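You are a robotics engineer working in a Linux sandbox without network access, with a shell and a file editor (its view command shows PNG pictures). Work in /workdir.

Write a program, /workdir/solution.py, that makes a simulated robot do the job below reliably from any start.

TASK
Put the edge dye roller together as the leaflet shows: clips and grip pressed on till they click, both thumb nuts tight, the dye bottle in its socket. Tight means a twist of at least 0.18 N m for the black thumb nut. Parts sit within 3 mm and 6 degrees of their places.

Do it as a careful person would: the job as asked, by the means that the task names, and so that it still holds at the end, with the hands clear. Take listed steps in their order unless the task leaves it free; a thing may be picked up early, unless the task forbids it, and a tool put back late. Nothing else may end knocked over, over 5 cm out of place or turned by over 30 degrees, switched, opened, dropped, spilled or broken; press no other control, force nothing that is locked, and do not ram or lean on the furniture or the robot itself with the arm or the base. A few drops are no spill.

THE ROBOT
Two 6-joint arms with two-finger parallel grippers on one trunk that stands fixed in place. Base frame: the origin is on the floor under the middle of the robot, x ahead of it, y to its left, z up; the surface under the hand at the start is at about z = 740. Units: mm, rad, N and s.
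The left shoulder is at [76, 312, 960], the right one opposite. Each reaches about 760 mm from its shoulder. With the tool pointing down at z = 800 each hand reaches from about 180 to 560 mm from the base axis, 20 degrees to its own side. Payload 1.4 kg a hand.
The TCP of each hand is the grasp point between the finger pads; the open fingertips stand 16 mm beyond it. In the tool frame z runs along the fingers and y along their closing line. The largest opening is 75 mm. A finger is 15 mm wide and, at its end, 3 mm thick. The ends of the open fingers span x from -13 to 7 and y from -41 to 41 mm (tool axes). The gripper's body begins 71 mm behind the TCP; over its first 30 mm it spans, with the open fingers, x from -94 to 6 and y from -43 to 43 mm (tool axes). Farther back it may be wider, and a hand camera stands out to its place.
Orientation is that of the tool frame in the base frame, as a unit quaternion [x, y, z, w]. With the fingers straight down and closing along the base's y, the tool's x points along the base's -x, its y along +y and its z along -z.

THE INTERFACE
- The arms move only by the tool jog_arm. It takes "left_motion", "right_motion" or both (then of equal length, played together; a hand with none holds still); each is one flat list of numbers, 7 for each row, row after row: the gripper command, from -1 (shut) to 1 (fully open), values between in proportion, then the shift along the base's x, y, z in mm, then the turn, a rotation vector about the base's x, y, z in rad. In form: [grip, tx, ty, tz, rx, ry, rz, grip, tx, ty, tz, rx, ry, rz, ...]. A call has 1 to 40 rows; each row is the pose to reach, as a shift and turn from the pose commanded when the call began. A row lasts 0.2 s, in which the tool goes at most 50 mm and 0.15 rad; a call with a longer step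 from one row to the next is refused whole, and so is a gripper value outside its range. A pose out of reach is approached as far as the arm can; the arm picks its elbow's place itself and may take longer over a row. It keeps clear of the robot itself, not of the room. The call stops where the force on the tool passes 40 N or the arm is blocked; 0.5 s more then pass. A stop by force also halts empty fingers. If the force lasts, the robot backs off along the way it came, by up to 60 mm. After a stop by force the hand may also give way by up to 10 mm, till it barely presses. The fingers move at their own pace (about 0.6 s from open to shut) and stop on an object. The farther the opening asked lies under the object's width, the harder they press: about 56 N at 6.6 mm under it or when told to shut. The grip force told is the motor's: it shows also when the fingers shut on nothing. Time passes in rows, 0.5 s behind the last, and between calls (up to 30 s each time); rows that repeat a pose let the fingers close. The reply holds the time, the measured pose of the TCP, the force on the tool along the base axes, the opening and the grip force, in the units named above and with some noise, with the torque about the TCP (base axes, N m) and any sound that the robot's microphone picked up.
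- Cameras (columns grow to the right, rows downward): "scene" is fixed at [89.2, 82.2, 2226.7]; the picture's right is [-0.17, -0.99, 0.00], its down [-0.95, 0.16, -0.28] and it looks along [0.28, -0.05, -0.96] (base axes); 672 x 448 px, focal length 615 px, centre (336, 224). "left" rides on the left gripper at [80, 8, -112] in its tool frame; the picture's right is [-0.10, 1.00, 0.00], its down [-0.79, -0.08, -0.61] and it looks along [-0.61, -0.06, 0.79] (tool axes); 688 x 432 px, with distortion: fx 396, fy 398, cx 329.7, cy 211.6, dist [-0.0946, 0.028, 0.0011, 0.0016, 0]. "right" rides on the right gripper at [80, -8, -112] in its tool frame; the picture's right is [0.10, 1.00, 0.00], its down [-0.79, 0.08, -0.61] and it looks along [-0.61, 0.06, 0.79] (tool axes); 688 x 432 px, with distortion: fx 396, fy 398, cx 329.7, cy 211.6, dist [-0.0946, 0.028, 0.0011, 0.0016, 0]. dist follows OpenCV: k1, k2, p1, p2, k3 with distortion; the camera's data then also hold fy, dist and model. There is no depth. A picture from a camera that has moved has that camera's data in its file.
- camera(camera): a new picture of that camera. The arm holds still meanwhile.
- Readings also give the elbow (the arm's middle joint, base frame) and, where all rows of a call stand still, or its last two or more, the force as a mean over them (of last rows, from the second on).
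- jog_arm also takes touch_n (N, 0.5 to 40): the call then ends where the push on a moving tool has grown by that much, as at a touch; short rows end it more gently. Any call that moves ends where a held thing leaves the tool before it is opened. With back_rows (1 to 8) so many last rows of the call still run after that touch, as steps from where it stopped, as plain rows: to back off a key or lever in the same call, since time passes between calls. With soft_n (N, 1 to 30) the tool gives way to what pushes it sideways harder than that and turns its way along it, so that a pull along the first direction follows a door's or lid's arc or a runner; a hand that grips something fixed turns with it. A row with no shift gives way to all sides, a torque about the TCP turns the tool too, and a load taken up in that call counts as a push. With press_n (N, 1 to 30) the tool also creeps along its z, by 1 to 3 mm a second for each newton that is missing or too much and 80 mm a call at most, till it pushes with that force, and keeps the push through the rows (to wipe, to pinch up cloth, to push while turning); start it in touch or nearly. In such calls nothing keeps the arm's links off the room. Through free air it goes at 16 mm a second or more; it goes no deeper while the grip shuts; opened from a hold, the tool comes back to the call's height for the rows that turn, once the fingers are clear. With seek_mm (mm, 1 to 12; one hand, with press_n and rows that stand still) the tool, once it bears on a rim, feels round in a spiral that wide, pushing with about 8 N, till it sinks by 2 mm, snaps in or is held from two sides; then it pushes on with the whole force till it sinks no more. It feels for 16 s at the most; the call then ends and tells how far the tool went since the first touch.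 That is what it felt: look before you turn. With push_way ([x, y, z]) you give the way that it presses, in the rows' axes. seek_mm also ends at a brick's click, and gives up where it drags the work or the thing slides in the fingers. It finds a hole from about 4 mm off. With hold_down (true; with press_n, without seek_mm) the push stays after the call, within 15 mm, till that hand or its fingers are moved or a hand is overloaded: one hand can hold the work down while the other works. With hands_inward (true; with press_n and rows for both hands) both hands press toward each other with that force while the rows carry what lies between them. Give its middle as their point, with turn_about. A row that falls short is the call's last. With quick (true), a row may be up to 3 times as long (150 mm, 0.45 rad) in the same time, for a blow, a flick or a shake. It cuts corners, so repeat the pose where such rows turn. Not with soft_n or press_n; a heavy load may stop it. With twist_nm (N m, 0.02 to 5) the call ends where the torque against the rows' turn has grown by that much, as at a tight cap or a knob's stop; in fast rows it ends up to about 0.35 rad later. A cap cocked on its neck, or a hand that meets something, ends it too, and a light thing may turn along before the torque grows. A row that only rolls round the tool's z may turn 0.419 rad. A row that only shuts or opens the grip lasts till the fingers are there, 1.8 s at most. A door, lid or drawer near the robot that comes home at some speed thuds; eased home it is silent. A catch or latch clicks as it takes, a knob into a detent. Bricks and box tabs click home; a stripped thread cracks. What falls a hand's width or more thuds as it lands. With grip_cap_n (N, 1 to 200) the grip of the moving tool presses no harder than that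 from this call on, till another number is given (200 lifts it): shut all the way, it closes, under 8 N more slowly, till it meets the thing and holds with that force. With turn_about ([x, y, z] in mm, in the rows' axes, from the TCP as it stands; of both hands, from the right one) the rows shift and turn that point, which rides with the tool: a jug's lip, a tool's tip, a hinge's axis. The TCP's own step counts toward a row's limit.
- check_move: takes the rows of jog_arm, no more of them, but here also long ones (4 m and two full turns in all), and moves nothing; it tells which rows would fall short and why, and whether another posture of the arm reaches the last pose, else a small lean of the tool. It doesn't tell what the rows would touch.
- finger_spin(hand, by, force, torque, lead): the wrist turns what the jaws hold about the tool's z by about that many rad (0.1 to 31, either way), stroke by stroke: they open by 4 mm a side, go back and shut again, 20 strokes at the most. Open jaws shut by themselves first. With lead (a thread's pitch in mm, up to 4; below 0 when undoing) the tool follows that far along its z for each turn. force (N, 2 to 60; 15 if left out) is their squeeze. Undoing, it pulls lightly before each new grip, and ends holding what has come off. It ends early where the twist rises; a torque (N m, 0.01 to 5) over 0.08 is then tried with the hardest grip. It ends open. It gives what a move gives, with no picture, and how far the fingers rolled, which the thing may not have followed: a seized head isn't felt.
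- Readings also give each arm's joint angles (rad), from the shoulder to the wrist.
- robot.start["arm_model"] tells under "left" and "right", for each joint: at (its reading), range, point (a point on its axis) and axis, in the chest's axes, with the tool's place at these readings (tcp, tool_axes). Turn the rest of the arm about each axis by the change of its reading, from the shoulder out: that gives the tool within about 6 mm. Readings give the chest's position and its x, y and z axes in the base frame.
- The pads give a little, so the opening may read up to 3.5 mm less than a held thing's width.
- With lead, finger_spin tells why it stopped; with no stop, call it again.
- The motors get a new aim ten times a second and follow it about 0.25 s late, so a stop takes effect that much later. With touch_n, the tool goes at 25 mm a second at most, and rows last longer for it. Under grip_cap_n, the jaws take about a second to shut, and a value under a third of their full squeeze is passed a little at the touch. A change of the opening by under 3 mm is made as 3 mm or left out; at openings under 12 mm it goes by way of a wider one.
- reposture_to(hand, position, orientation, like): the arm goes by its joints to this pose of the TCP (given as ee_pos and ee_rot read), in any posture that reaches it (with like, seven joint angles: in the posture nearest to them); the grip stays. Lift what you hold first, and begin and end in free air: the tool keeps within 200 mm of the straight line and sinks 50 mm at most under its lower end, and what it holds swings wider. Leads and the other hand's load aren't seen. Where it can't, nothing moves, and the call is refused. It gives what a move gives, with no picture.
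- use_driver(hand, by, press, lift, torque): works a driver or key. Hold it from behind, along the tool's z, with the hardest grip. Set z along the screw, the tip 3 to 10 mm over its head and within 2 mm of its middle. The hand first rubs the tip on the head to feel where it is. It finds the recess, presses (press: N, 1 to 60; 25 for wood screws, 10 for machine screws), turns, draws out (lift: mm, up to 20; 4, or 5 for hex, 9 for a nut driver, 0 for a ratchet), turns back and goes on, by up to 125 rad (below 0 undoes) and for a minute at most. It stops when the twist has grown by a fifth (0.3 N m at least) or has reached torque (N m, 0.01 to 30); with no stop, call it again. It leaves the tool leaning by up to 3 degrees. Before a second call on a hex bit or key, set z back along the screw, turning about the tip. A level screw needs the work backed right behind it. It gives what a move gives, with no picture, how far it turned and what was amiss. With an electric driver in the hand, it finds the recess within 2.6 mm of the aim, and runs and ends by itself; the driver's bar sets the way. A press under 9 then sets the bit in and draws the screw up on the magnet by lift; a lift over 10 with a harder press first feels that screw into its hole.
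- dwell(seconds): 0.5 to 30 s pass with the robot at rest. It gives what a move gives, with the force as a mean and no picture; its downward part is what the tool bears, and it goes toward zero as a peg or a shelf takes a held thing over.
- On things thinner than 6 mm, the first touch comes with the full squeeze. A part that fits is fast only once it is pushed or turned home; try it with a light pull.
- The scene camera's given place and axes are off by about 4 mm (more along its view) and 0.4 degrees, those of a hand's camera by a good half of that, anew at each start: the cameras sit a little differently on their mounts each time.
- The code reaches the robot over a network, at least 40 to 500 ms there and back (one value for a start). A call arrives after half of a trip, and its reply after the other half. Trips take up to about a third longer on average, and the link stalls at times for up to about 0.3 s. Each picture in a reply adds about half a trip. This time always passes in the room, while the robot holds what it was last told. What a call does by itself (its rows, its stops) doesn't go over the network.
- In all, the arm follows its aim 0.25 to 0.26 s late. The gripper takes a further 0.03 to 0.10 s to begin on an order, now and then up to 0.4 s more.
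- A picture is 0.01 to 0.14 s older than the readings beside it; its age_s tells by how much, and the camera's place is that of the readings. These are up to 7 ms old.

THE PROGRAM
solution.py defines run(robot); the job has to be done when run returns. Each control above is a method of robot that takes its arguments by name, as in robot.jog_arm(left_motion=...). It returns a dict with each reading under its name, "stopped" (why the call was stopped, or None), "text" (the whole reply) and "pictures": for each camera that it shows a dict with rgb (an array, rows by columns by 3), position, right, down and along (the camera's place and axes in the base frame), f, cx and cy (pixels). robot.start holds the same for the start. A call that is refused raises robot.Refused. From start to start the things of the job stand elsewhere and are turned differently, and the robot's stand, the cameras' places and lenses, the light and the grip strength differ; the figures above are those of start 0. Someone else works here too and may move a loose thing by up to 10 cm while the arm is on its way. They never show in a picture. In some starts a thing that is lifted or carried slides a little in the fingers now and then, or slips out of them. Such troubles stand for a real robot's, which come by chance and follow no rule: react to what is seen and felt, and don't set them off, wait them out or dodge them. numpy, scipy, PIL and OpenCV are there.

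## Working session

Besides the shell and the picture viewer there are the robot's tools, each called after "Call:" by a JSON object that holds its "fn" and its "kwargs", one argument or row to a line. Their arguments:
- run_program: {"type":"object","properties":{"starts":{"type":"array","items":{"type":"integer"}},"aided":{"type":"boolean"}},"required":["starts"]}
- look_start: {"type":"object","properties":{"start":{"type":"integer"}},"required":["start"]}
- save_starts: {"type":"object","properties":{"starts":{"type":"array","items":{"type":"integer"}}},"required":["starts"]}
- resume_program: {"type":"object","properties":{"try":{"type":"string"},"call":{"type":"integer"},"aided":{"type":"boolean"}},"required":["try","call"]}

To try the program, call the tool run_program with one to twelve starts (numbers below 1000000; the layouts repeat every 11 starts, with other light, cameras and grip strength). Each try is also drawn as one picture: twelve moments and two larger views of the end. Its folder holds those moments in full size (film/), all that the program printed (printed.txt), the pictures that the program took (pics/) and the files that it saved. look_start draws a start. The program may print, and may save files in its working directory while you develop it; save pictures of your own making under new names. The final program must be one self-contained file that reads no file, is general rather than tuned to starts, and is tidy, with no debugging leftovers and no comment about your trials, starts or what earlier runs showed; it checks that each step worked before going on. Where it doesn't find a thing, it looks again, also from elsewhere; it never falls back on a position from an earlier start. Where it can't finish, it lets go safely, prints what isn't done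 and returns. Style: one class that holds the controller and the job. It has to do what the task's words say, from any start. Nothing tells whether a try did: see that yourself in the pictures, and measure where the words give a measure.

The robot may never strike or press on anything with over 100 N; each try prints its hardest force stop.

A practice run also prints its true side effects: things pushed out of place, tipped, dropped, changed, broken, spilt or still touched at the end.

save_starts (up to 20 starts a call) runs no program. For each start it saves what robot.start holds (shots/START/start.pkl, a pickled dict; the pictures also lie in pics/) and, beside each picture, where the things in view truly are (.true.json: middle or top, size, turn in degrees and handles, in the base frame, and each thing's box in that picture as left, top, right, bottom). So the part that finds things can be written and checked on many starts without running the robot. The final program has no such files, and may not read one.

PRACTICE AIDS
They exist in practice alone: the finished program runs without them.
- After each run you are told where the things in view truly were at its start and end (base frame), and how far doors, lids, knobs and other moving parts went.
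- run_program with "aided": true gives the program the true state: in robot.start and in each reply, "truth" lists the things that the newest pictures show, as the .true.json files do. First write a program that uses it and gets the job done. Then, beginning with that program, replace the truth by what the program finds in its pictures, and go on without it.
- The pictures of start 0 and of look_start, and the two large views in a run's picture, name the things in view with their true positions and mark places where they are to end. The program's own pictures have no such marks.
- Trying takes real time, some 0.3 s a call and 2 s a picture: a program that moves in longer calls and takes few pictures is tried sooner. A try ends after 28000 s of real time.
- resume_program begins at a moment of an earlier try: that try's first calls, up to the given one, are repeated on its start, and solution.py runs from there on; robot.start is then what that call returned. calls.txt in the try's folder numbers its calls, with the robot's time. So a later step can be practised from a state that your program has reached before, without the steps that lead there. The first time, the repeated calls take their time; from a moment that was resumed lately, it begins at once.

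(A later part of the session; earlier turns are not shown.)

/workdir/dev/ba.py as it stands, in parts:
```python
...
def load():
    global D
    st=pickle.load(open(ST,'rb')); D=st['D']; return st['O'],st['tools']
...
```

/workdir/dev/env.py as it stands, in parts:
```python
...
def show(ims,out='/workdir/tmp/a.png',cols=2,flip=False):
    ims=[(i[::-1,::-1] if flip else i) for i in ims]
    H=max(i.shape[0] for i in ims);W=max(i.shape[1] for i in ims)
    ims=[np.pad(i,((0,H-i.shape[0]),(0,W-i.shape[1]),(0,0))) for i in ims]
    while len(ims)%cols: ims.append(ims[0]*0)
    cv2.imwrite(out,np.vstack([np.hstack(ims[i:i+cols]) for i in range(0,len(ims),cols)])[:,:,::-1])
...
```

```bash
cd /workdir; cat src/c_arm.py; cat src/d_see.py
```

```text
# ---------------------------------------------------------------- the arm and its hand

DOWN = np.diag([-1.0, 1.0, -1.0])
UPPER_ARM, FOREARM, WRIST_LINK, ELBOW_BEND, SHOULDER_OUT = 264.0, 252.24, 74.0, 0.2402, 20.0
WRIST_TO_TCP = np.array([44.0, 0.0, 166.3])
LIMITS = np.array([(-1.6, 1.6), (-0.6, 1.9), (0.42, 2.8), (-1.5, 1.5), (-1.5, 1.5), (-2.03, 2.03)])
STIFFNESS = np.array([80.0, 80.0, 80.0, 10.0, 10.0, 10.0])
DRAG = np.array([3.5, -8.0, 8.0, 6.0, -5.0, 5.0]) * 1e-3
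TRUNK_FRONT = 200.0
WIDEST = 75.0
FINGERTIP = 16.0


def forward(shoulder, q):
    a, b, t = q[1], q[1] + q[2] - ELBOW_BEND, q[1] + q[2] + q[3]
    out = SHOULDER_OUT + UPPER_ARM * np.sin(a) + FOREARM * np.sin(b) + WRIST_LINK * np.sin(t)
    up = UPPER_ARM * np.cos(a) + FOREARM * np.cos(b) + WRIST_LINK * np.cos(t)
    R = rot(Z * q[0]) @ rot(Y * (t - np.pi)) @ rot(X * q[4]) @ rot(Z * q[5]) @ DOWN
    return frame(shoulder + (out * np.cos(q[0]), out * np.sin(q[0]), up) + R @ WRIST_TO_TCP, R)


def inverse(shoulder, poses):
    """Joint angles for tool poses, and the room left to the nearest limit (negative: out of reach)."""
    R = poses[..., :3, :3]
    wrist = poses[..., :3, 3] - R @ WRIST_TO_TCP - shoulder
    az = np.arctan2(wrist[..., 1], wrist[..., 0])
    c, s = np.cos(az), np.sin(az)
    across = c[..., None] * R[..., 1, :] - s[..., None] * R[..., 0, :]
    t = np.pi + np.arctan2(-c * R[..., 0, 2] - s * R[..., 1, 2], -R[..., 2, 2])
    out = np.hypot(wrist[..., 0], wrist[..., 1]) - SHOULDER_OUT - WRIST_LINK * np.sin(t)
    up = wrist[..., 2] - WRIST_LINK * np.cos(t)
    stretch = (out ** 2 + up ** 2 - UPPER_ARM ** 2 - FOREARM ** 2) / (2 * UPPER_ARM * FOREARM)
    bend = np.arccos(np.clip(stretch, -1, np.cos(LIMITS[2, 0] - ELBOW_BEND)))
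    a = np.arctan2(out, up) - np.arctan2(FOREARM * np.sin(bend), UPPER_ARM + FOREARM * np.cos(bend))
    q = np.stack([az, a, bend + ELBOW_BEND, t - a - bend - ELBOW_BEND, np.arcsin(np.clip(across[..., 2], -1, 1)),
                  np.arctan2(-across[..., 0], across[..., 1])], -1)
    room = np.minimum(q - LIMITS[:, 0], LIMITS[:, 1] - q)
    room[..., 2] = np.minimum(LIMITS[2, 1] - q[..., 2], (np.cos(LIMITS[2, 0] - ELBOW_BEND) - stretch) * 2)
    camera = poses[..., 0, 3] + R[..., 0, :] @ (80.0, 0.0, -112.0)
    nearest = np.minimum(camera, wrist[..., 0] + shoulder[0] + 20)
    height = np.minimum(poses[..., 2, 3] + R[..., 2, :] @ (80.0, 0.0, -112.0), wrist[..., 2] + shoulder[2])
    return q, np.minimum(room.min(-1), np.maximum(nearest - TRUNK_FRONT, height - 1020) / 150)


def jacobian(shoulder, q):
    here = forward(shoulder, q)
    moved = [forward(shoulder, q + step) for step in np.eye(6) * 1e-5]
    spins = [M[:3, :3] @ here[:3, :3].T for M in moved]
    return np.array([np.r_[M[:3, 3] - here[:3, 3], S[2, 1], S[0, 2], S[1, 0]] for M, S in zip(moved, spins)]).T / 1e-5


def finger_shape(side):
    """The part of a finger that the hand's camera sees, with its pad in the plane y = 0."""
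    knee = [(7.05, 0.06, -11), (7.05, 7.54, -11), (-29.5, 0.9, -11), (-29.5, 2.9, -11)]
    tip = [(x, y, 16.1) for x in (-5.4, 6.9) for y in (0.06, 2.84)]
    root = [(7.5, 0.06, -50), (7.5, 23.4, -50), (-40.2, 0.9, -30), (-40.2, 2.9, -30)]
    form = shape(hull(np.array(tip + knee) * (1, side, 1), 'black', 1.5),
                 hull(np.array(knee + root) * (1, side, 1), 'black', 3))
    x, z = form.rows[:, 0, 0], form.rows[:, 0, 2]
    seen = (z > -45) & ((z > -27) | (x > 0))
    form.rows, form.tones = form.rows[seen], form.tones[seen]
    return form


FINGERS = {side: finger_shape(side) for side in SIDES}
KNUCKLES = {side: shape(hull(np.array([(x, y, z) for x, z in ((8, -46), (8, -75), (-100, -75), (-100, -40), (-60, -30),
                                                              (-40, -22)) for y in (-0.5, 25 if z < -39 else 6)])
                             * (1, side, 1), 'black', edges=False)) for side in SIDES}
PALM = shape(box((-100, 10), (-64, 64), (-100, -60), 'black', edges=False))


def hand_items(tool, opening):
    """The hand as placed shapes that can hide things from its camera."""
    return [(PALM, tool)] + [(forms[side], tool @ frame((0, side * opening / 2, 0)))
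                             for side in SIDES for forms in (FINGERS, KNUCKLES)]


def along_line(corners, step):
    corners = np.array(corners, float)
    return np.concatenate([np.linspace(a, b, int(norm(b - a) / step) + 2) for a, b in zip(corners, corners[1:])])


def lattice(low, high, step):
    axes = [np.linspace(a, b, int((b - a) / step + 0.999) + 1) for a, b in zip(low, high)]
    return np.stack(np.meshgrid(*axes), -1).reshape(-1, 3)


FINGER_SKIN = np.concatenate([
    along_line([(7, 0, -20), (7, 0, 16), (-5.4, 0, 16), (-30, 0, -10)], 3.5),
    along_line([(7, 7.5, -11), (7, 2.9, 16), (-5.4, 2.9, 16), (-30, 5, -10)], 3.5),
    along_line([(7, 7.5, -11), (8, 24, -52), (9, 24, -70)], 6), along_line([(7, 0, -20), (9, 0, -60)], 8),
    along_line([(-30, 2, -10), (-48, 3, -23), (-68, 4, -33), (-102, 5, -41), (-102, 24, -56), (8, 24, -52)], 7),
    along_line([(-30, 7, -11), (-50, 20, -42)], 7), along_line([(-12, 6, -4), (-20, 21, -45)], 7)])
HAND_SKIN = np.concatenate([
    lattice((-100, -48, -62), (12, 48, -62), 20), lattice((12, -48, -95), (12, 48, -75), 20),
    lattice((-100, -48, -95), (-100, 48, -95), 20), along_line([(-10, 0, -114), (70, 0, -114)], 9),
    lattice((66, -24, -138), (106, 24, -100), 14), lattice((-90, -45, -215), (0, 45, -125), 45)])


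def skin(opening):
    """Points on the hand's outside, in the tool frame."""
    return np.concatenate([(FINGER_SKIN + Y * opening / 2) * (1, side, 1) for side in SIDES] + [HAND_SKIN])


def on_pad(points):
    """Whether points, given in the tool frame, lie within a pad's outline."""
    x, z = points[..., 0], points[..., 2]
    return (x < 6.5) & (z < 15.5) & (z > -14) & (x > z - 20.5)


def grasps_of(sort):
    """Tool poses in the part's frame for all its pinches, ordered by (pinch and depth and flip, lean)."""
    poses, widths, costs, spots = [], [], [], []
    for p in sort.pinches:
        face = lattice(*p.face, 1.5)
        for depth in (1.0, 3.0, 5.5, 8.5, 12.5):
            for flip in SIDES:
                for lean in np.arange(0, 360, LEAN_STEP):
                    z = turn(p.axis, lean) @ -Z
                    R = np.array([np.cross(p.axis * flip, z), p.axis * flip, z]).T
                    pose = frame(p.point - R @ (0.5, 0, FINGERTIP - depth), R)
                    held = face[on_pad(carry(inv(pose), face))]
                    extent = np.sqrt(held.var(axis=0).sum()) if len(held) > 3 else 0.0
                    poses.append(pose)
                    widths.append(p.width)
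                    costs.append(p.cost + (3.5 / extent) ** 2 if extent > 1.7 else np.inf)
                    spots.append(held.mean(axis=0) if len(held) else p.point)
    return Record(poses=np.array(poses), widths=np.array(widths, float), costs=np.array(costs), spots=np.array(spots))


LEAN_STEP = 7.5


# ---------------------------------------------------------------- free space
# What stands on the table is kept as a map of heights, one cell a square millimetre.

MAP_CORNER, MAP_SIZE = np.array([130, -820]), (800, 1640)
MARGINS = (1, 2, 4, 8)


def height_maps(items):
    """The heights of placed shapes, grown by each of MARGINS."""
    tops = np.full(MAP_SIZE, TABLE, np.float32)
    for form, pose in items:
        for solid in form.solids:
            corners = carry(pose, solid.corners)[:, :2] - MAP_CORNER
            (x0, y0), (x1, y1) = (np.clip(np.round(c), 0, MAP_SIZE).astype(int)
                                  for c in (corners.min(axis=0), corners.max(axis=0) + 1))
            normals = solid.planes[:, :3] @ pose[:3, :3].T
            offsets = solid.planes[:, 3] - normals @ pose[:3, 3]
            x, y = np.arange(x0, x1)[:, None] + MAP_CORNER[0], np.arange(y0, y1) + MAP_CORNER[1]
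            top, bottom = np.full((2, x1 - x0, y1 - y0), np.inf) * np.reshape((1, -1), (2, 1, 1))
            for n, d in zip(normals, offsets):
                z = -(n[0] * x + n[1] * y + d) / (n[2] if abs(n[2]) > 1e-4 else 1e-4)
                top, bottom = (top, np.maximum(bottom, z)) if n[2] < -1e-4 else (np.minimum(top, z), bottom)
            tops[x0:x1, y0:y1] = np.maximum(tops[x0:x1, y0:y1], np.where(top > bottom, top, 0))
    return [cv2.dilate(tops, cv2.getStructuringElement(cv2.MORPH_ELLIPSE, (2 * m + 1,) * 2)) + m for m in MARGINS]


def height_at(heights, points):
    cells = np.clip(np.round(points[..., :2] - MAP_CORNER), 0, np.subtract(MAP_SIZE, 1)).astype(np.int32)
    return heights[cells[..., 0], cells[..., 1]]


def clearance(maps, poses, points):
    """For each pose the widest of MARGINS that the points, riding with it, keep from everything; else 0."""
    room = np.zeros(len(poses))
    for first in range(0, len(poses), 500):
        left = np.arange(first, min(first + 500, len(poses)))
        block = poses[left].astype(np.float32)
        placed = points.astype(np.float32) @ block[:, :3, :3].transpose(0, 2, 1) + block[:, None, :3, 3]
        for margin, heights in zip(MARGINS, maps):
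            free = (placed[..., 2] >= height_at(heights, placed)).all(axis=1)
            left, placed = left[free], placed[free]
            room[left] = margin
    return room


# ---------------------------------------------------------------- finding and measuring shapes

WORK_AREA = np.array([(230.0, -660.0), (800.0, 660.0)])


def on_level(picture, camera, pixels, height):
    rays = sight(picture, camera, pixels)
    return camera[:3, 3] + rays * ((height - camera[2, 3]) / np.minimum(rays[:, 2], -0.02))[:, None]


def white_balance(picture, camera):
    """Gains that give the table top its usual colour."""
    spots = lattice((*WORK_AREA[0], TABLE), (*WORK_AREA[1], TABLE), 8)
    pixels, depth = project(picture, camera, spots)
    u, v = pixels[in_frame(picture, pixels, depth)].astype(int).T
    colours = picture['rgb'][v, u].astype(float)
    low, high = np.percentile(colours.min(axis=1), (72, 92))
    table = colours[(colours.min(axis=1) >= low) & (colours.min(axis=1) <= high)]
    return (TONES['table'] / table.mean(axis=0)).astype(np.float32)


def likeness(colours, tones):
    """How well colours pass for tones in some light or shade, from 0 to 1."""
    tones = np.asarray(tones, np.float32)
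    size = norm(tones, axis=-1)
    along = (colours * tones).sum(-1) / size
    near = np.clip(along, 0.45 * size, 1.25 * size + 45)
    off = (colours * colours).sum(-1) - 2 * near * along + near * near
    return np.exp(-0.5 * off / (9 + 0.09 * near) ** 2)


def agreement(picture, line, where, strength, moved):
    """How well a picture bears out an outline, in edges and in colour, from 0 to 1."""
    fit = support(where, strength, moved, 1.0)[0]
    known = np.nan_to_num(norm(line.due, axis=1)) > 45
    inner = line.pixels + (moved[:, None] - 2.2) * line.normal
    colours = cv2.remap(picture['levels'], inner[None].astype(np.float32), None, cv2.INTER_LINEAR)[0]
    fit[known] *= 0.3 + 0.7 * likeness(colours[known], line.tones[known])
    weight = np.where(line.rim, 1.0, 0.35)
    return fit @ weight / (weight.sum() + 5)


def align(picture, camera, form, expected, spread, others, rng, seed=None):
    """Lays a shape on its edges, given its expected pose and that pose's covariance.

    Gives the pose, the information gained, the agreement and the number of edge points; None if out of sight."""
    root = np.linalg.cholesky(spread)
    pose, span = (expected, None) if seed is None else (seed, 9)
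    for _ in range(5):
        line = outline(picture, camera, form, pose, others + [(form, pose)])
        if len(line.points) < 12:
            return None
        J = np.c_[line.gain, np.cross(line.points - pose[:3, 3], line.gain)]
        if span is None:
            span = int(np.clip(3 * np.percentile(norm(J @ root, axis=1), 75), 4, 36))
        where, strength = edge_marks(picture, line, span)
        change, information = best_shift(J, where, strength, root, gap(expected, pose), span > 5, rng)
        pose, moved = nudged(pose, change), J @ change
        if span <= 4 and np.percentile(np.abs(moved), 90) < 1.2:
            break
        span = max(4, span // 3)
    return Record(pose=pose, information=information, count=len(J),
                  agreement=agreement(picture, line, where, strength, moved))


def rescaled(picture, scale):
    levels = cv2.resize(picture['levels'], None, fx=scale, fy=scale,
                        interpolation=cv2.INTER_AREA if scale < 1 else cv2.INTER_CUBIC)
    return dict(picture, rgb=levels, levels=levels, f=picture['f'] * scale, fy=picture.get('fy', picture['f']) * scale,
                cx=(picture['cx'] + 0.5) * scale - 0.5, cy=(picture['cy'] + 0.5) * scale - 0.5)


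def covered(picture, camera, items, grow):
    """A mask of the pixels that placed shapes cover."""
    mask = np.zeros(picture['rgb'].shape[:2], np.uint8)
    for form, pose in items:
        for solid in form.solids:
            pixels, depth = project(picture, camera, carry(pose, solid.corners))
            if (depth > 5).sum() >= 3:
                cv2.fillConvexPoly(mask, cv2.convexHull(pixels[depth > 5].round().astype(np.int32)), 1)
    return cv2.dilate(mask, np.ones((2 * grow + 1,) * 2, np.uint8)) > 0


def edge_responses(picture, hidden, pad):
    """A function that gives, for a direction (0 to 11) and a tone or None, where edges of that sort lie."""
    levels = cv2.GaussianBlur(picture['levels'], (0, 0), 0.7)
    gx, gy = (cv2.Sobel(levels, cv2.CV_32F, *order) / 8 for order in ((1, 0), (0, 1)))
    xx, xy, yy = (gx * gx).sum(2), (gx * gy).sum(2), (gy * gy).sum(2)
    floor = (1.5 + 0.02 * levels.mean(axis=2)) ** 2

    @cache
    def alike(tone):
        return likeness(levels, tone)

    @cache
    def response(direction, tone):
        c, s = np.cos(direction * np.pi / 6), np.sin(direction * np.pi / 6)
        edge = np.maximum(np.float32(c * c - s * s) * (xx - yy) + np.float32(4 * c * s) * xy, 0) / (xx + yy + floor)
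        if tone is not None:
            inner, outer = (np.roll(alike(tone), (round(k * s), round(k * c)), (0, 1)) for k in (2, -2))
            edge = edge * (0.1 + 0.9 * inner) * (1 - 0.8 * outer)
        edge = cv2.GaussianBlur(cv2.dilate(edge, np.ones((3, 3), np.uint8)), (0, 0), 0.8)
        return np.pad(np.where(hidden, np.float32(0.25), edge), pad, constant_values=0.2)

    return response


def scan(picture, camera, sort, turns, low, high, floor, hiding):
    """Slides a part's outlines over the stretch of table from low to high; gives (score, pose), best first.

    turns: the orientations to try; floor: the height it would rest on; hiding: placed shapes in front of it."""
    centre = np.r_[(low + high) / 2, floor]
    distance = norm(centre - camera[:3, 3])
    scale = float(np.clip((14 + sort.radius / 5) * distance / (sort.radius * picture['f']), 0.15, 1.5))
    small, pad = rescaled(picture, scale), 200
    response = edge_responses(small, covered(small, camera, hiding, 2), pad)
    size = np.array(small['rgb'].shape[1::-1])
    tiles = np.ceil((high - low) / (0.3 * distance)).astype(int)
    half = np.r_[(high - low) / tiles / 2, 0]
    found = []
    for index in np.ndindex(*tiles):
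        place = np.r_[low, floor] + half * (2 * np.r_[index, 0] + 1)
        aloft = place + Z * sort.middle[2]
        window, depth = project(small, camera, aloft + half * [(a, b, 0) for a in SIDES for b in SIDES])
        (u0, v0), (u1, v1) = (np.clip(w, 0, size).astype(int) for w in (window.min(axis=0), window.max(axis=0) + 1))
        if depth.min() < 60 or u1 - u0 < 3 or v1 - v0 < 3:
            continue
        for R in turns:
            pose = resting(sort, R, place)
            middle = carry(pose, sort.middle)
            line = outline(small, camera, sort.form, pose, [(sort.form, pose)], border=-pad)
            offsets = np.clip(np.round(line.pixels - project(small, camera, middle)[0]), -pad, pad).astype(int) + pad
            directions = np.round(np.arctan2(*line.normal.T[::-1]) * 6 / np.pi).astype(int) % 12
            known = np.nan_to_num(norm(line.due, axis=1)) > 45
            total, weights = np.zeros((v1 - v0, u1 - u0), np.float32), 1e-6
            for k in np.linspace(0, len(offsets) - 1, min(len(offsets), 70)).astype(int):
                edges = response(directions[k], tuple(line.tones[k])) if known[k] else response(directions[k] % 6, None)
                weight = 1.0 if line.rim[k] else 0.4
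                total += np.float32(weight) * edges[v0 + offsets[k, 1]:, u0 + offsets[k, 0]:][:v1 - v0, :u1 - u0]
                weights += weight
            for _ in range(2):
                v, u = np.unravel_index(total.argmax(), total.shape)
                spot = on_level(small, camera, (u0 + u, v0 + v), middle[2])[0]
                found.append((total[v, u] / weights, shifted(pose, spot - middle)))
                cv2.circle(total, (int(u), int(v)), 10, 0, -1)
    return sorted(found, key=lambda f: -f[0])
```

```bash
cd /workdir; cat dev/env.py dev/lib.py dev/mock.py; cat tmp/sc.py; cat dev/fing.py; cat solution.py
```

```text
import sys,os; sys.path.insert(0,'/workdir/dev'); os.environ['OPENBLAS_NUM_THREADS']='1'
import lib,pickle,time,json,glob
for _f in sorted(glob.glob('/workdir/src/*.py')): exec(compile(open(_f).read(),_f,'exec'))
np.set_printoptions(precision=2,suppress=True,linewidth=200)
rng=np.random.default_rng(0)
def draw(p,cam,items,scene,sc=2,col=(255,0,255),im=None):
    if im is None: im=cv2.resize(p['rgb'],None,fx=sc,fy=sc,interpolation=cv2.INTER_CUBIC)
    for f,M in items:
        for q in outline(p,cam,f,M,scene).pixels: cv2.circle(im,tuple(((q+.5)*sc*16-8).round().astype(int)),11,col,-1,cv2.LINE_AA,4)
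    return im
def show(ims,out='/workdir/tmp/a.png',cols=2,flip=False):
    ims=[(i[::-1,::-1] if flip else i) for i in ims]
    H=max(i.shape[0] for i in ims);W=max(i.shape[1] for i in ims)
    ims=[np.pad(i,((0,H-i.shape[0]),(0,W-i.shape[1]),(0,0))) for i in ims]
    while len(ims)%cols: ims.append(ims[0]*0)
    cv2.imwrite(out,np.vstack([np.hstack(ims[i:i+cols]) for i in range(0,len(ims),cols)])[:,:,::-1])
NAMES={'dye trough':TROUGH,'small dye bottle':BOTTLE,'bearing cheek':CHEEK,'black wiper bar':WIPER,'brass roller':ROLLER,'steel work plate':PLATE,'blue guide fence':FENCE,'red bearing clip':CLIP,'black turning grip':GRIP,'black thumb nut':NUT,'roller parts board':PARTS_BOARD,'roller rest':ROLLER_REST}
import numpy as np, pickle, os, sys, time, cv2, signal, threading
from scipy.spatial.transform import Rotation as Rot
np.set_printoptions(precision=2,suppress=True,linewidth=200)
def watchdog(sec):
    def h(*a): raise SystemExit('WATCHDOG')
    signal.signal(signal.SIGALRM,h); signal.alarm(int(sec))
    t=threading.Timer(sec+30,lambda:os._exit(3)); t.daemon=True; t.start()
DOWN=np.array([[-1,0,0],[0,1,0],[0,0,-1.]])
def Rv(v): return cv2.Rodrigues(np.array(v,float))[0]
def rv(R): return Rot.from_matrix(R).as_rotvec()
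def Rx(a): return Rv([np.radians(a),0,0])
def Ry(a): return Rv([0,np.radians(a),0])
def Rz(a): return Rv([0,0,np.radians(a)])
def T(R=np.eye(3),p=(0,0,0)):
    M=np.eye(4); M[:3,:3]=R; M[:3,3]=p; return M
inv=np.linalg.inv
J=[0,1,3,4,5,6]
SH={'left':np.array([60,300.,960]),'right':np.array([60,-300.,960])}
L1,L2,L3,L4,OFF,BEND=264.,252.24,74.0,166.3,44.,0.2402
LIM=np.array([[-2.5,2.5],[-1.53,2.05],[.3,3.05],[-1.535,1.535],[-1.535,1.535],[-2.059,2.059]])
def canon(h,q7):
    q=np.array(q7,float)[J]; s=1 if h=='left' else -1
    return np.array([-s*q[0],q[1],q[2],q[3],s*(q[4]-np.pi/2),s*q[5]])
def fk(h,q):
    a=q[1];b=a+q[2]-BEND;t=q[1]+q[2]+q[3]
    r=20+L1*np.sin(a)+L2*np.sin(b)+L3*np.sin(t); z=L1*np.cos(a)+L2*np.cos(b)+L3*np.cos(t)
    R=Rv([0,0,q[0]])@Rv([0,t-np.pi,0])@Rv([q[4],0,0])@Rv([0,0,q[5]])@DOWN
    return T(R,SH[h]+[r*np.cos(q[0]),r*np.sin(q[0]),z]+R@[OFF,0,L4])
def ik(h,M):
    R=M[:3,:3]; W=M[:3,3]-R@[OFF,0,L4]-SH[h]
    az=np.arctan2(W[1],W[0]); A=Rv([0,0,-az])@R@DOWN
    p=np.arctan2(A[0,2],A[2,2]); s=-np.arcsin(np.clip(A[1,2],-1,1)); ro=np.arctan2(A[1,0],A[1,1])
    t=p+np.pi; r=np.hypot(W[0],W[1])-20-L3*np.sin(t); z=W[2]-L3*np.cos(t)
    c=(r*r+z*z-L1*L1-L2*L2)/(2*L1*L2); e=np.arccos(np.clip(c,-1,1))
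    a=np.arctan2(r,z)-np.arctan2(L2*np.sin(e),L1+L2*np.cos(e))
    q=np.array([az,a,e+BEND,t-a-e-BEND,s,ro])
    m=min((q-LIM[:,0]).min(),(LIM[:,1]-q).min())
    return q,(m if c<1 else min(m,-(c-1)*3))
CAM={'left':T(np.array([[-.10,1,0],[-.79,-.08,-.61],[-.61,-.06,.79]]).T,[80,8,-112]),
     'right':T(np.array([[.10,1,0],[-.79,.08,-.61],[-.61,.06,.79]]).T,[80,-8,-112])}
def pose(r,h): return T(Rot.from_quat(r[h+'_ee_rot']).as_matrix(),r[h+'_ee_pos'])
class C:
    def __init__(s,robot):
        s.r=robot; s.last=robot.start; s.log=[]; s.mv=[]
        s.cmd={h:pose(s.last,h) for h in('left','right')}
        s.g={h:float(np.clip(round(s.last[h+'_gripper_width']/37.5-1,2),-1,1)) for h in s.cmd}
    def q(s,h): return canon(h,s.last[h+'_joint angles'])
    def rows(s,h,P,**k):
        for a in range(0,len(P),38):
            M0=s.cmd[h]; rows=[]
            for F in P[a:a+38]: rows+=[s.g[h],*(F[:3,3]-M0[:3,3]),*rv(F[:3,:3]@M0[:3,:3].T)]
            s.last=s.r.jog_arm(**{h+'_motion':[float(x) for x in rows]},**k); s.cmd[h]=F.copy()
            s.mv.append((h,s.cmd[h].copy(),{k:v for k,v in s.last.items() if k not in('pictures','truth')}))
            if s.last['stopped']: print('STOP',s.last['stopped']); break
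        return s.last
    def move(s,h,M,g=None,v=35,hold=1,**k):
        if g is not None: s.g[h]=g
        M0=s.cmd[h]; d=M[:3,3]-M0[:3,3]; r=rv(M[:3,:3]@M0[:3,:3].T)
        n=int(max(np.linalg.norm(d)/v,np.linalg.norm(r)/.12))+1
        return s.rows(h,[T(Rv(r*i/n)@M0[:3,:3],M0[:3,3]+d*i/n) for i in list(range(1,n+1))+[n]*hold],**k)
    def jmove(s,h,M,g=None):
        q0,_=ik(h,s.cmd[h]); q1,m=ik(h,M); assert m>0
        if g is not None: s.g[h]=g
        n=int(max(abs(q1-q0)[[0,4,5]].sum()/.12+abs((q1-q0)[1:4].sum())/.12,abs(q1-q0).max()/.1,np.linalg.norm(M[:3,3]-s.cmd[h][:3,3])/30))+1
        P=[fk(h,q0+(q1-q0)*i/n) for i in range(1,n+1)]; P.append(M)
        for F in P: F[2,3]=max(F[2,3],min(s.cmd[h][2,3],M[2,3]))
        s.rows(h,P)
        if s.last['stopped']: raise SystemExit
    def cam(s,h,tag=''):
        r=s.r.camera(camera=h); p=dict(r['pictures'][h]); p['tag']=tag; p['hand']=h; p['truth']=r.get('truth'); p['read']={k:v for k,v in s.last.items() if k not in('pictures','truth')}
        p['cmd']=s.cmd.get(h); s.log.append(p); return p
    def save(s): pickle.dump(s.log,open('log.pkl','wb')); pickle.dump(s.mv,open('mv.pkl','wb'))
def views(c,h,tgt,rolls,pits,zmin=850,dmin=160,off=(-.50,.86)):
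    out=[]
    for pit in pits:
      for roll in rolls:
        az=np.degrees(np.arctan2(*(np.array(tgt[:2])-SH[h][:2])[::-1]))
        R=Rz(az)@Ry(-pit)@Rz(roll)@DOWN
        for d in range(dmin,330,10):
            p=np.array(tgt)-R@(np.array([off[0],0,off[1]])*d+CAM[h][:3,3])
            if p[2]<zmin or (p+R@CAM[h][:3,3])[2]<zmin+30 or (p+R@[-94,0,-71])[2]<zmin: continue
            M=T(R,p)
            if ik(h,M)[1]>.06: out.append(M)
            break
      rolls=rolls[::-1]
    return out
import sys,runpy; sys.path.insert(0,'/workdir/dev')
from lib import *
class Mock:
    class Refused(Exception): pass
    def __init__(s,st=4):
        s.start=pickle.load(open(f'/workdir/shots/{st}/start.pkl','rb')); s.st=dict(s.start); s.n=0; s.np=0; s.rowsn=0
        s.cmd={h:pose(s.st,h) for h in('left','right')}
    def jog_arm(s,left_motion=None,right_motion=None,**k):
        s.n+=1
        for h,m in(('left',left_motion),('right',right_motion)):
            if m is None: continue
            m=np.array(m).reshape(-1,7); assert len(m)<=40 and abs(m[:,0]).max()<=1
            s.rowsn+=len(m); M0=s.cmd[h]; prev=M0
            for r in m:
                F=T(Rv(r[4:])@M0[:3,:3],M0[:3,3]+r[1:4])
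                assert np.linalg.norm(F[:3,3]-prev[:3,3])<50 and np.linalg.norm(rv(F[:3,:3]@prev[:3,:3].T))<.15,'step'
                if ik(h,F)[1]<0: print('unreachable row',h,F[:3,3])
                prev=F
            s.cmd[h]=F; q=ik(h,F)[0]; g=1 if h=='left' else -1
            s.st=dict(s.st); s.st[h+'_ee_pos']=list(F[:3,3]); s.st[h+'_ee_rot']=list(Rot.from_matrix(F[:3,:3]).as_quat())
            s.st[h+'_joint angles']=[-g*q[0],q[1],0,q[2],q[3],g*q[4]+np.pi/2,g*q[5]]; s.st[h+'_gripper_width']=(m[-1,0]+1)*37.5
        return s.st
    def camera(s,camera): s.np+=1; return {'pictures':{camera:dict(s.start['pictures'][camera],rgb=None)}}
    def __getattr__(s,n): return lambda **k:s.st
if __name__=='__main__':
    watchdog(100); os.chdir('/workdir/tmp'); m=Mock(); runpy.run_path('/workdir/solution.py')['run'](m); print('calls',m.n,'pics',m.np,'rows',m.rowsn)
exec(open('/workdir/dev/env.py').read())
ims=[]
for st in map(int,sys.argv[1:]):
    s=pickle.load(open(f'/workdir/shots/{st}/start.pkl','rb')); p=s['pictures']['scene']; cam=given_camera(p)
    g=white_balance(p,cam); p['levels']=p['rgb']*g
    T=json.load(open(f'/workdir/shots/{st}/pics/000_scene.true.json'))['things']; o=f'{st} cam{cam[:3,3].round()} f{p["f"]:.0f} '; t0=time.time(); im=None; items=[]
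    for sort in (BASE,PARTS_BOARD,ROLLER_REST,BOTTLE,NUT,CLIP,TROUGH):
        big=sort in (BASE,PARTS_BOARD,ROLLER_REST)
        turns=[turn(Z,a) for a in np.arange(-36,37,6 if sort is not BASE else 12)] if big else [R for k,R in stances(sort,15 if sort.radius>30 else 30) if k<2]
        t=time.time(); F=scan(p,cam,sort,turns,*WORK_AREA,TABLE,[]); t=time.time()-t; K=[]
        for sc,M in F:
            c=carry(M,sort.middle)
            if all(norm((c-k[1])[:2])>max(25,sort.radius*.6) for k in K): K.append((sc,c,M))
            if len(K)>11: break
        tr=[np.array(x['centre']) for x in T if NAMES.get(x['name']) is sort]; hit=[]
        for x in tr:
            d=[norm((k[1]-x)[:2]) for k in K]; i=int(np.argmin(d)); hit.append(f'#{i}:{K[i][0]:.2f}' if d[i]<30 else 'MISS')
        fp=[k[0] for k in K if all(norm((k[1]-x)[:2])>30 for x in tr)]
        o+=f' | {sort.name} {",".join(hit)} fp{fp[0]:.2f}'+(f',{fp[1]:.2f}' if sort is BASE else '')
    print(o,round(time.time()-t0,1),flush=True)
exec(open('/workdir/dev/vis.py').read())
from scipy.spatial import cKDTree
D=dict(t0=2.,xa=-4.,z1=-14.,t1=6.,t2=23.,xb=-37.,xc=-58.,y0=0.,ya=0.,x0=7.,z0=16.,x1=7.5,x2=8.)
SG=dict(t0=1,xa=3,z1=5,t1=2,t2=3,xb=5,xc=5,y0=.3,ya=1,x0=.3,z0=.3,x1=.5,x2=.7)
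def S(d,s):
    d=Record(**d); B=[(d.x1,d.y0,d.z1),(d.x1,d.t1,d.z1),(d.xb,d.ya,d.z1),(d.xb,d.ya+2,d.z1)]
    a=hull(np.array([(x,y,d.z0) for x in(d.xa,d.x0) for y in(d.y0,d.t0)]+B)*(1,s,1),'black',1.01)
    b=hull(np.array(B+[(d.x2,d.y0,-50),(d.x2,d.t2,-50),(d.xc,d.ya,-30),(d.xc,d.ya+2,-30)])*(1,s,1),'black',2.01)
    f=shape(a,b); k=(f.rows[:,0,2]>-45)&((f.rows[:,0,2]>-27)|(f.rows[:,0,0]>0)); f.rows,f.tones=f.rows[k],f.tones[k]; return f
P=[]
for st in (4,15):
    for p in pickle.load(open(f'/workdir/runs/008_start{st}/log.pkl','rb'))[:10]:
        h=p['hand']; P.append((prep(p),(st,h),p['read'][h+'_gripper_width'],inv(lib.pose(p['read'],h))@given_camera(p)))
for st in range(20):
    s=pickle.load(open(f'/workdir/shots/{st}/start.pkl','rb'))
    for h in('left','right'): p=prep(s['pictures'][h]); P.append((p,(st,h),s[h+'_gripper_width'],inv(lib.pose(s,h))@given_camera(p)))
M={k:m for _,k,_,m in P}; M0=dict(M); sd=np.array([3.]*3+[rad(.3)]*3)
def lines(p,cam,w,F):
    it=[(F[s],frame((0,s*w/2,0))) for s in(-1,1)]
    return [(s,outline(p,cam,f,m,it)) for s,(f,m) in zip((-1,1),it)]
def camfit(spans):
  F={s:S(D,s) for s in(-1,1)}
  for p,k,w,_ in P:
    if w<70: continue
    for span in spans:
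        R=[]
        for s,l in lines(p,M[k],w,F): W,St=edge_marks(p,l,span); R.append([a[l.rim] for a in(-np.c_[l.gain,np.cross(l.points-M[k][:3,3],l.gain)],W,St)])
        J,W,St=map(np.concatenate,zip(*R)); d,_=best_shift(J,W,St,np.diag(sd),gap(M0[k],M[k]),span>6,rng); M[k]=nudged(M[k],d)
camfit((24,8))
keys=list(M); nd=len(D); D0=dict(D)
for it,blur in enumerate((3,3,2,2,1.5,1.2,1,.8,.7,.7,.6,.6)):
    if it==5: camfit((12,5))
    F={s:S(D,s) for s in(-1,1)}; dP={}
    for s in F:
        A=F[s].rows; key=lambda r:np.c_[r[:,0],r[:,2]*3,r[:,3]*3]; o=[]
        for a in D:
            B=S(dict(D,**{a:D[a]+.01}),s).rows; dist,j=cKDTree(np.r_[key(B),key(B[:,[0,1,3,2]])]).query(key(A)); d=(B[j%len(B),0]-A[:,0])/.01; d[dist>.05]=0; o.append(d)
        dP[s]=np.stack(o,2)
    n=nd+6*len(keys); H=np.zeros((n,n)); b=np.zeros(n); qs=[]
    for j,a in enumerate(D): H[j,j]=1/SG[a]**2; b[j]=(D0[a]-D[a])/SG[a]**2
    for i,k in enumerate(keys): c=np.arange(6)+nd+6*i; H[c,c]=1/sd**2; b[c]=gap(M0[k],M[k])/sd**2
    for p,k,w,_ in P:
        c=np.r_[np.arange(nd),np.arange(6)+nd+6*keys.index(k)]
        for s,l in lines(p,M[k],w,F):
            W,St=edge_marks(p,l,int(blur*3+2)); q,sh=support(W,St,np.zeros(len(W)),blur); qs.append(q[l.rim]); ww=sh.sum(1)/blur**2*.2*l.rim; r=(sh*W).sum(1)/(sh.sum(1)+1e-9)
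            Jm=np.c_[np.einsum('ni,nik->nk',l.gain,dP[s][l.index]),-l.gain,-np.cross(l.points-M[k][:3,3],l.gain)]
            H[np.ix_(c,c)]+=(Jm.T*ww)@Jm; b[c]+=Jm.T@(ww*r)
    x=np.linalg.solve(H,b)
    for j,a in enumerate(D): D[a]=float(round(D[a]+x[j],2))
    for i,k in enumerate(keys): M[k]=nudged(M[k],x[nd+6*i:nd+6*i+6])
    print(blur,np.concatenate(qs).mean().round(3),flush=True)
print(D)
for h in('left','right'):
    G=np.array([gap(M[k],M0[k]) for k in keys if k[1]==h]); G[:,3:]*=57.3; print(h,G.mean(0),G.std(0))
F={s:S(D,s) for s in(-1,1)}; ims=[]
for i in (0,2,4,15,17,19):
    p,k,w,_=P[i]; im=cv2.resize(p['rgb'],None,fx=3,fy=3,interpolation=cv2.INTER_CUBIC)
    for s,l in lines(p,M[k],w,F):
        for q in l.pixels[l.rim]: cv2.circle(im,tuple(((q+.5)*3*16-8).round().astype(int)),14,(255,0,255),-1,cv2.LINE_AA,4)
    uv=project(p,M[k],np.array([[7,-w/2,16.]]))[0][0]*3; ims.append(im[int(uv[1])-30:int(uv[1])+400,int(uv[0])-230:int(uv[0])+250])
show(ims,cols=3); pickle.dump(M,open('/workdir/dev/mounts.pkl','wb'))
import sys; sys.path.insert(0,'/workdir/dev')
from lib import *
def run(robot):
    watchdog(300); c=C(robot)
    for h,s in(('left',1),('right',-1)): c.jmove(h,T(Rz(55*s)@Ry(-15)@DOWN,[250,560*s,1010]))
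    r=robot.camera(camera='scene'); pickle.dump((r['pictures']['scene'],{k:v for k,v in c.last.items() if k!='pictures'}),open('scene.pkl','wb'))
```

```bash
cd /workdir; cat dev/ba.py; python3 - <<'E'
import json,pickle
t=json.load(open('shots/4/pics/000_scene.true.json'))
print(json.dumps(t)[:3500])
s=pickle.load(open('shots/4/start.pkl','rb'))
print(s.keys()); print(s['text'][:1500]); 
print({k:(v if k!='rgb' else v.shape) for k,v in s['pictures']['left'].items()})
E
```

```text
exec(open('/workdir/dev/vis.py').read()); exec(open('/workdir/dev/shapes0.py').read())
from scipy.spatial import cKDTree
L=[prep(p) for p in pickle.load(open('/workdir/dev/survey.pkl','rb'))]
def F(x,y,z,a): return frame((x,y,z),turn(Z,a))
def objs():
    O={'base':('base',F(532,-46,740,0),8),'lboard':('lboard',F(495,239,740,-4),.4),'cheek1':('cheek',F(467,266,749,-4),.4),'cheek2':('cheek',F(463,206,749,-4),.4),'wiper':('wiper',F(554,220,749,-4),.4),
     'clip1':('clip',F(576,418,740,20),.4),'clip2':('clip',F(406,68,747,167)@frame(R=turn(X,-90))@frame((0,0,-7.2)),.4),'nut1':('nut',F(379,-62,740,0),.4),'nut2':('nut',F(404,-159,740,0),.4),
     'bottle':('bottle',F(656,231,740,0),.4),'trough':('trough',F(701,373,740,-57),.4)}
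    O.update({'rboardA':('rboard',F(419,-362,740,-7),.4),'rollerA':('roller',F(380,-271,781,-7)@frame((0,10,0)),.5),'plateA':('plate',F(413,-413,761,-7),.4),'fenceA':('fence',F(404,-487,761,-7),.4),'gripA':('grip',F(474,-237,765,-7),.4)})
    O.update({'rboardB':('rboard',F(414,-339,740,-9),.4),'rollerB':('roller',F(379,-243,781,-10)@frame((0,10,0)),.5),'gripB':('grip',F(475,-217,765,-27),.4)})
    return O
O0=objs(); ST='/workdir/dev/ba_state.pkl'
def names(i): return [n for n in O0 if n[-1] not in 'AB' or (n[-1]=='A')==(i<20)]
FB=finger_block(75)
def build(): return {k:globals()['S_'+k](D[k]) for k in D}
def mount(p): return inv(lib.pose(p['read'],p['hand']))@given_camera(p)
def load():
    global D
    st=pickle.load(open(ST,'rb')); D=st['D']; return st['O'],st['tools']
def save(O,tools): pickle.dump(dict(D=D,O=O,tools=tools),open(ST,'wb'))
def cams(O,tools,spans,st,sr,ids=None):
    Sh=build()
    for i in ids or range(len(L)):
        p=L[i]; items=[(Sh[O0[n][0]],O[n]) for n in names(i)]
        _,tools[i],q,n,_=fitcam(p,tools[i]@mount(p),items,st,sr,spans); g=gap(tools[i],lib.pose(p['read'],p['hand']))
        print(i,p['hand'],round(q,2),n,g[:3],np.degrees(g[3:]))
def ba(O,tools,blurs,dsig=2,ids=None):
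    ids=list(ids or range(len(L)))
    for blur in blurs:
        Sh=build(); dP={}; col={}; n=0
        for k in D:
            A=Sh[k].rows; key=lambda r:np.c_[r[:,0],r[:,2]*3,r[:,3]*3]; dP[k]=[]
            for a in D[k]:
                B=globals()['S_'+k](dict(D[k],**{a:D[k][a]+.01})).rows
                dist,j=cKDTree(key(B)).query(key(A)); d=(B[j,0]-A[:,0])/.01; d[dist>.05]=0; dP[k].append(d)
            dP[k]=np.stack(dP[k],2); col[k]=np.arange(n,n+len(D[k])); n+=len(D[k])
        nd=n
        for o in O: col['o'+o]=np.arange(n,n+3); n+=3
        for i in ids: col[i]=np.arange(n,n+6); n+=6
        H=np.zeros((n,n)); b=np.zeros(n); H[np.arange(nd),np.arange(nd)]=1/dsig**2; qs=[]
        for o in O:
            s=O0[o][2]; w=1/np.array([s,s,rad(s)])**2; H[col['o'+o],col['o'+o]]+=w; b[col['o'+o]]+=w*gap(O0[o][1],O[o])[[0,1,5]]
        for i in ids:
            p=L[i]; tool=tools[i]; cam=tool@mount(p); scene=[(Sh[O0[o][0]],O[o]) for o in names(i)]+[(FB,tool)]
            w=1/np.array([8]*3+[.05]*3)**2; H[col[i],col[i]]+=w; b[col[i]]+=w*gap(lib.pose(p['read'],p['hand']),tool)
            for o in names(i):
                k=O0[o][0]; l=outline(p,cam,Sh[k],O[o],scene)
                if not len(l.index): continue
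                W,St=edge_marks(p,l,int(blur*3+2)); q,sh=support(W,St,np.zeros(len(W)),blur); qs.append(q)
                w=sh.sum(1)/blur**2*.3; r=(sh*W).sum(1)/(sh.sum(1)+1e-9)
                Jm=np.c_[np.einsum('ni,nik->nk',l.gain@O[o][:3,:3],dP[k][l.index]),l.gain[:,:2],np.cross(l.points-O[o][:3,3],l.gain)[:,2],-l.gain,-np.cross(l.points-tool[:3,3],l.gain)]
                c=np.r_[col[k],col['o'+o],col[i]]; H[np.ix_(c,c)]+=(Jm.T*w)@Jm; b[c]+=Jm.T@(w*r)
        x=np.linalg.solve(H,b)*1.3; sd=np.sqrt(np.diag(inv(H)))
        for k in D:
            for a,j in zip(D[k],col[k]): D[k][a]=float(round(D[k][a]+x[j],2))
        for o in O: e=x[col['o'+o]]; O[o]=nudged(O[o],np.array([e[0],e[1],0,0,0,e[2]]))
        for i in ids: tools[i]=nudged(tools[i],x[col[i]])
        print('blur',blur,'q',np.concatenate(qs).mean().round(3),flush=True)
    for k in D: print(k,' '.join(f'{a}={D[k][a]}'+('?' if sd[j]>.25 else '') for a,j in zip(D[k],col[k])))
    print({o:(O[o][:3,3].round(1).tolist(),round(float(heading(O[o][:3,0])),1)) for o in O})
def look(O,tools,pairs,sc=3,cols=3,out='/workdir/tmp/a.png'):
    Sh=build(); ims=[]
    for i,o,*z in pairs:
        s=z[0] if z else sc
        p=L[i]; cam=tools[i]@mount(p); items=[(Sh[O0[n][0]],O[n]) for n in names(i)]
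        ims.append(crop(draw(p,cam,items,items+[(FB,tools[i])],s),p,cam,carry(O[o],Sh[O0[o][0]].corners),s,8)[:620,:660])
    show(ims,out,cols)
{"time_s": 0.0, "things": [{"name": "dye trough", "centre": [701.0, 373.0, 754.0], "size": [52.0, 96.0, 28.0], "yaw": -147.0, "tilt": 0, "foot_top_z": [740.0, 768.0], "box": [306, 100, 334, 119]}, {"name": "small dye bottle", "centre": [656.0, 231.0, 789.0], "size": [32.0, 32.0, 97.0], "yaw": 147.0, "tilt": 0, "foot_top_z": [740.0, 837.0], "box": [337, 131, 347, 148]}, {"name": "bearing cheek", "centre": [467.0, 266.0, 772.0], "size": [10.0, 90.0, 46.0], "yaw": -94.0, "tilt": 0, "foot_top_z": [749.0, 795.0], "box": [288, 160, 309, 184]}, {"name": "bearing cheek", "centre": [463.0, 206.0, 772.0], "size": [10.0, 90.0, 46.0], "yaw": -94.0, "tilt": 0, "foot_top_z": [749.0, 795.0], "box": [300, 172, 321, 196]}, {"name": "black wiper bar", "centre": [554.0, 220.0, 761.0], "size": [92.0, 5.0, 24.0], "yaw": -94.0, "tilt": 0, "foot_top_z": [749.0, 773.0], "box": [316, 155, 335, 174]}, {"name": "brass roller", "centre": [380.0, -271.0, 781.0], "size": [56.0, 56.0, 110.0], "yaw": 173.0, "tilt": 90, "foot_top_z": [748.0, 814.0], "box": [395, 285, 418, 309]}, {"name": "steel work plate", "centre": [413.0, -413.0, 763.0], "size": [58.0, 160.0, 5.0], "yaw": -97.0, "tilt": 0, "foot_top_z": [761.0, 766.0], "box": [421, 293, 469, 342]}, {"name": "blue guide fence", "centre": [404.0, -487.0, 771.0], "size": [27.0, 160.0, 20.0], "yaw": -97.0, "tilt": 0, "foot_top_z": [761.0, 781.0], "box": [441, 314, 482, 356]}, {"name": "red bearing clip", "centre": [576.0, 418.0, 747.0], "size": [14.0, 28.0, 14.0], "yaw": -70.0, "tilt": 0, "foot_top_z": [740.0, 755.0], "box": [285, 123, 292, 131]}, {"name": "red bearing clip", "centre": [406.0, 68.0, 747.0], "size":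 [14.0, 28.0, 14.0], "yaw": 77.0, "tilt": 90, "foot_top_z": [740.0, 754.0]}, {"name": "black turning grip", "centre": [474.0, -237.0, 765.0], "size": [32.0, 32.0, 21.0], "yaw": -97.0, "tilt": 89, "foot_top_z": [749.0, 781.0], "box": [408, 261, 419, 272]}, {"name": "black thumb nut", "centre": [379.0, -62.0, 752.0], "size": [28.0, 28.0, 25.0], "yaw": 152.0, "tilt": 0, "foot_top_z": [740.0, 765.0]}, {"name": "black thumb nut", "centre": [404.0, -159.0, 752.0], "size": [28.0, 28.0, 25.0], "yaw": -92.0, "tilt": 0, "foot_top_z": [740.0, 765.0]}, {"name": "roller rest", "centre": [419.0, -362.0, 762.0], "size": [300.0, 180.0, 44.0], "yaw": -97.0, "tilt": 0, "foot_top_z": [740.0, 784.0], "box": [394, 253, 485, 360]}, {"name": "roller parts board", "centre": [495.0, 239.0, 750.0], "size": [290.0, 170.0, 21.0], "yaw": -94.0, "tilt": 0, "foot_top_z": [740.0, 761.0], "box": [265, 132, 356, 219]}]}
dict_keys(['stopped', 'text', 'clock', 'left_ee_pos', 'left_ee_rot', 'left_wrist_force', 'left_ft_torque', 'left_gripper_width', 'left_gripper_force', 'left_joint angles', 'left_elbow', 'right_ee_pos', 'right_ee_rot', 'right_wrist_force', 'right_ft_torque', 'right_gripper_width', 'right_gripper_force', 'right_joint angles', 'right_elbow', 'chest position', 'chest axes', 'pictures', 'arm_model'])
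clock: 0.0
left_ee_pos: [260.8, 467.4, 992.0]
left_ee_rot: [-0.002, 1.0, 0.006, 0.002]
left_wrist_force: [0.2, 0.0, -0.6]
left_ft_torque: [-0.03, 0.01, 0.0]
left_gripper_width: 75.0
left_gripper_force: 0.0
left_joint angles: [-0.595, 0.084, 0.0, 1.691, 1.358, 1.58, -0.592]
left_elbow: [95.1, 323.9, 1223.0]
right_ee_pos: [304.4, -135.8, 993.2]
right_ee_rot: [-0.002, 1.0, 0.002, 0.0]
right_wrist_force: [0.4, 0.0, 0.1]
right_ft_torque: [0.01, 0.0, -0.07]
right_gripper_width: 75.0
right_gripper_force: 0.1
right_joint angles: [0.517, 0.229, 0.0, 1.518, 1.393, 1.567, 0.513]
right_elbow: [129.0, -260.9, 1216.9]
chest position: [-0.0, 0.1, 960.1]
chest axes: [[1.0, 0.0, 0.0], [0.0, 1.0, 0.0], [0.0, 0.0, 1.0]]
{'position': array([ 180.1,  473.2, 1102.3]), 'right': array([0.0946, 0.9955, 0.0128]), 'down': array([ 0.7854, -0.0824,  0.6134]), 'along': array([ 0.6118, -0.048 , -0.7896]), 'f': 396.0, 'cx': 329.7, 'cy': 211.6, 'fy': 398.0, 'dist': array([-0.0946,  0.028 ,  0.0011,  0.0016,  0.    ]), 'model': 'radial', 'age_s': 0.121, 'rgb': (432, 688, 3)}
```

View /workdir/start0/pics/000_scene.png

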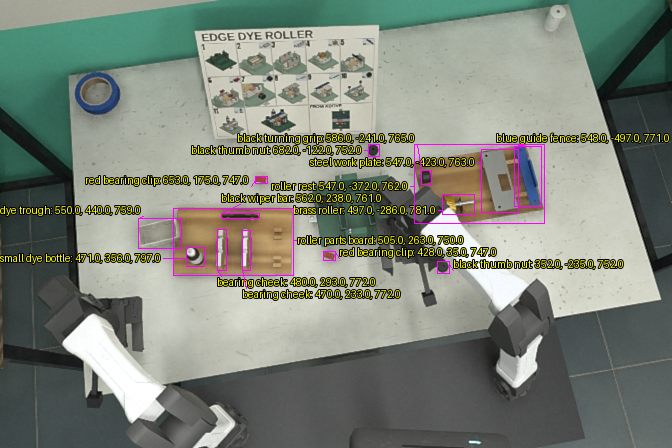

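```bash
cd /workdir; cat > tmp/v1.py <<'E'
exec(open('/workdir/dev/env.py').read())
L=pickle.load(open('dev/survey.pkl','rb'))
print([(i,p['tag']) for i,p in enumerate(L)])
show([L[i]['rgb'] for i in (2,8,14,22,31,40)],cols=2,flip=True)
E
timeout 100 python3 tmp/v1.py; ls runs/00[3-7]*/pics | head -60; ls tmp/*.png
```

```text
[(0, 'roller'), (1, 'roller'), (2, 'roller'), (3, 'roller'), (4, 'roller'), (5, 'roller'), (6, 'roller'), (7, 'roller'), (8, 'roller'), (9, 'roller'), (10, 'grip'), (11, 'grip'), (12, 'grip'), (13, 'grip'), (14, 'grip'), (15, 'plate'), (16, 'plate'), (17, 'plate'), (18, 'plate'), (19, 'plate'), (20, 'nut'), (21, 'nut'), (22, 'base'), (23, 'base'), (24, 'base'), (25, 'base'), (26, 'base'), (27, 'base'), (28, 'base'), (29, 'cheek'), (30, 'cheek'), (31, 'cheek'), (32, 'cheek'), (33, 'cheek'), (34, 'cheek'), (35, 'cheek'), (36, 'cheek'), (37, 'cheek'), (38, 'cheek'), (39, 'wiper'), (40, 'wiper'), (41, 'wiper'), (42, 'clip'), (43, 'clip'), (44, 'clip'), (45, 'clip'), (46, 'clip'), (47, 'base'), (48, 'base'), (49, 'base'), (50, 'base'), (51, 'bottle'), (52, 'bottle'), (53, 'bottle'), (54, 'trough'), (55, 'clip2'), (56, 'clip2'), (57, 'clip2')]
runs/003_start0/pics:
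000_left.json
000_left.png
000_right.json
000_right.png
000_scene.json
000_scene.png
002_right.json
002_right.png
004_right.json
004_right.png
007_right.json
007_right.png
009_right.json
009_right.png
013_left.json
013_left.png
015_left.json
015_left.png
016_scene.json
016_scene.png

runs/004_start0/pics:
000_left.json
000_left.png
000_right.json
000_right.png
000_scene.json
000_scene.png
004_left.json
004_left.png
006_left.json
006_left.png
008_left.json
008_left.png
011_left.json
011_left.png
013_left.json
013_left.png
015_left.json
015_left.png
018_left.json
018_left.png
020_left.json
020_left.png
022_left.json
022_left.png
026_right.json
026_right.png
029_right.json
029_right.png
031_right.json
031_right.png

runs/005_start4/pics:
000_left.json
000_left.png
000_right.json
000_right.png
000_scene.json
tmp/a.png
tmp/b.png
tmp/c.png
tmp/d.png
tmp/m0.png
tmp/m1.png
tmp/m2.png
```

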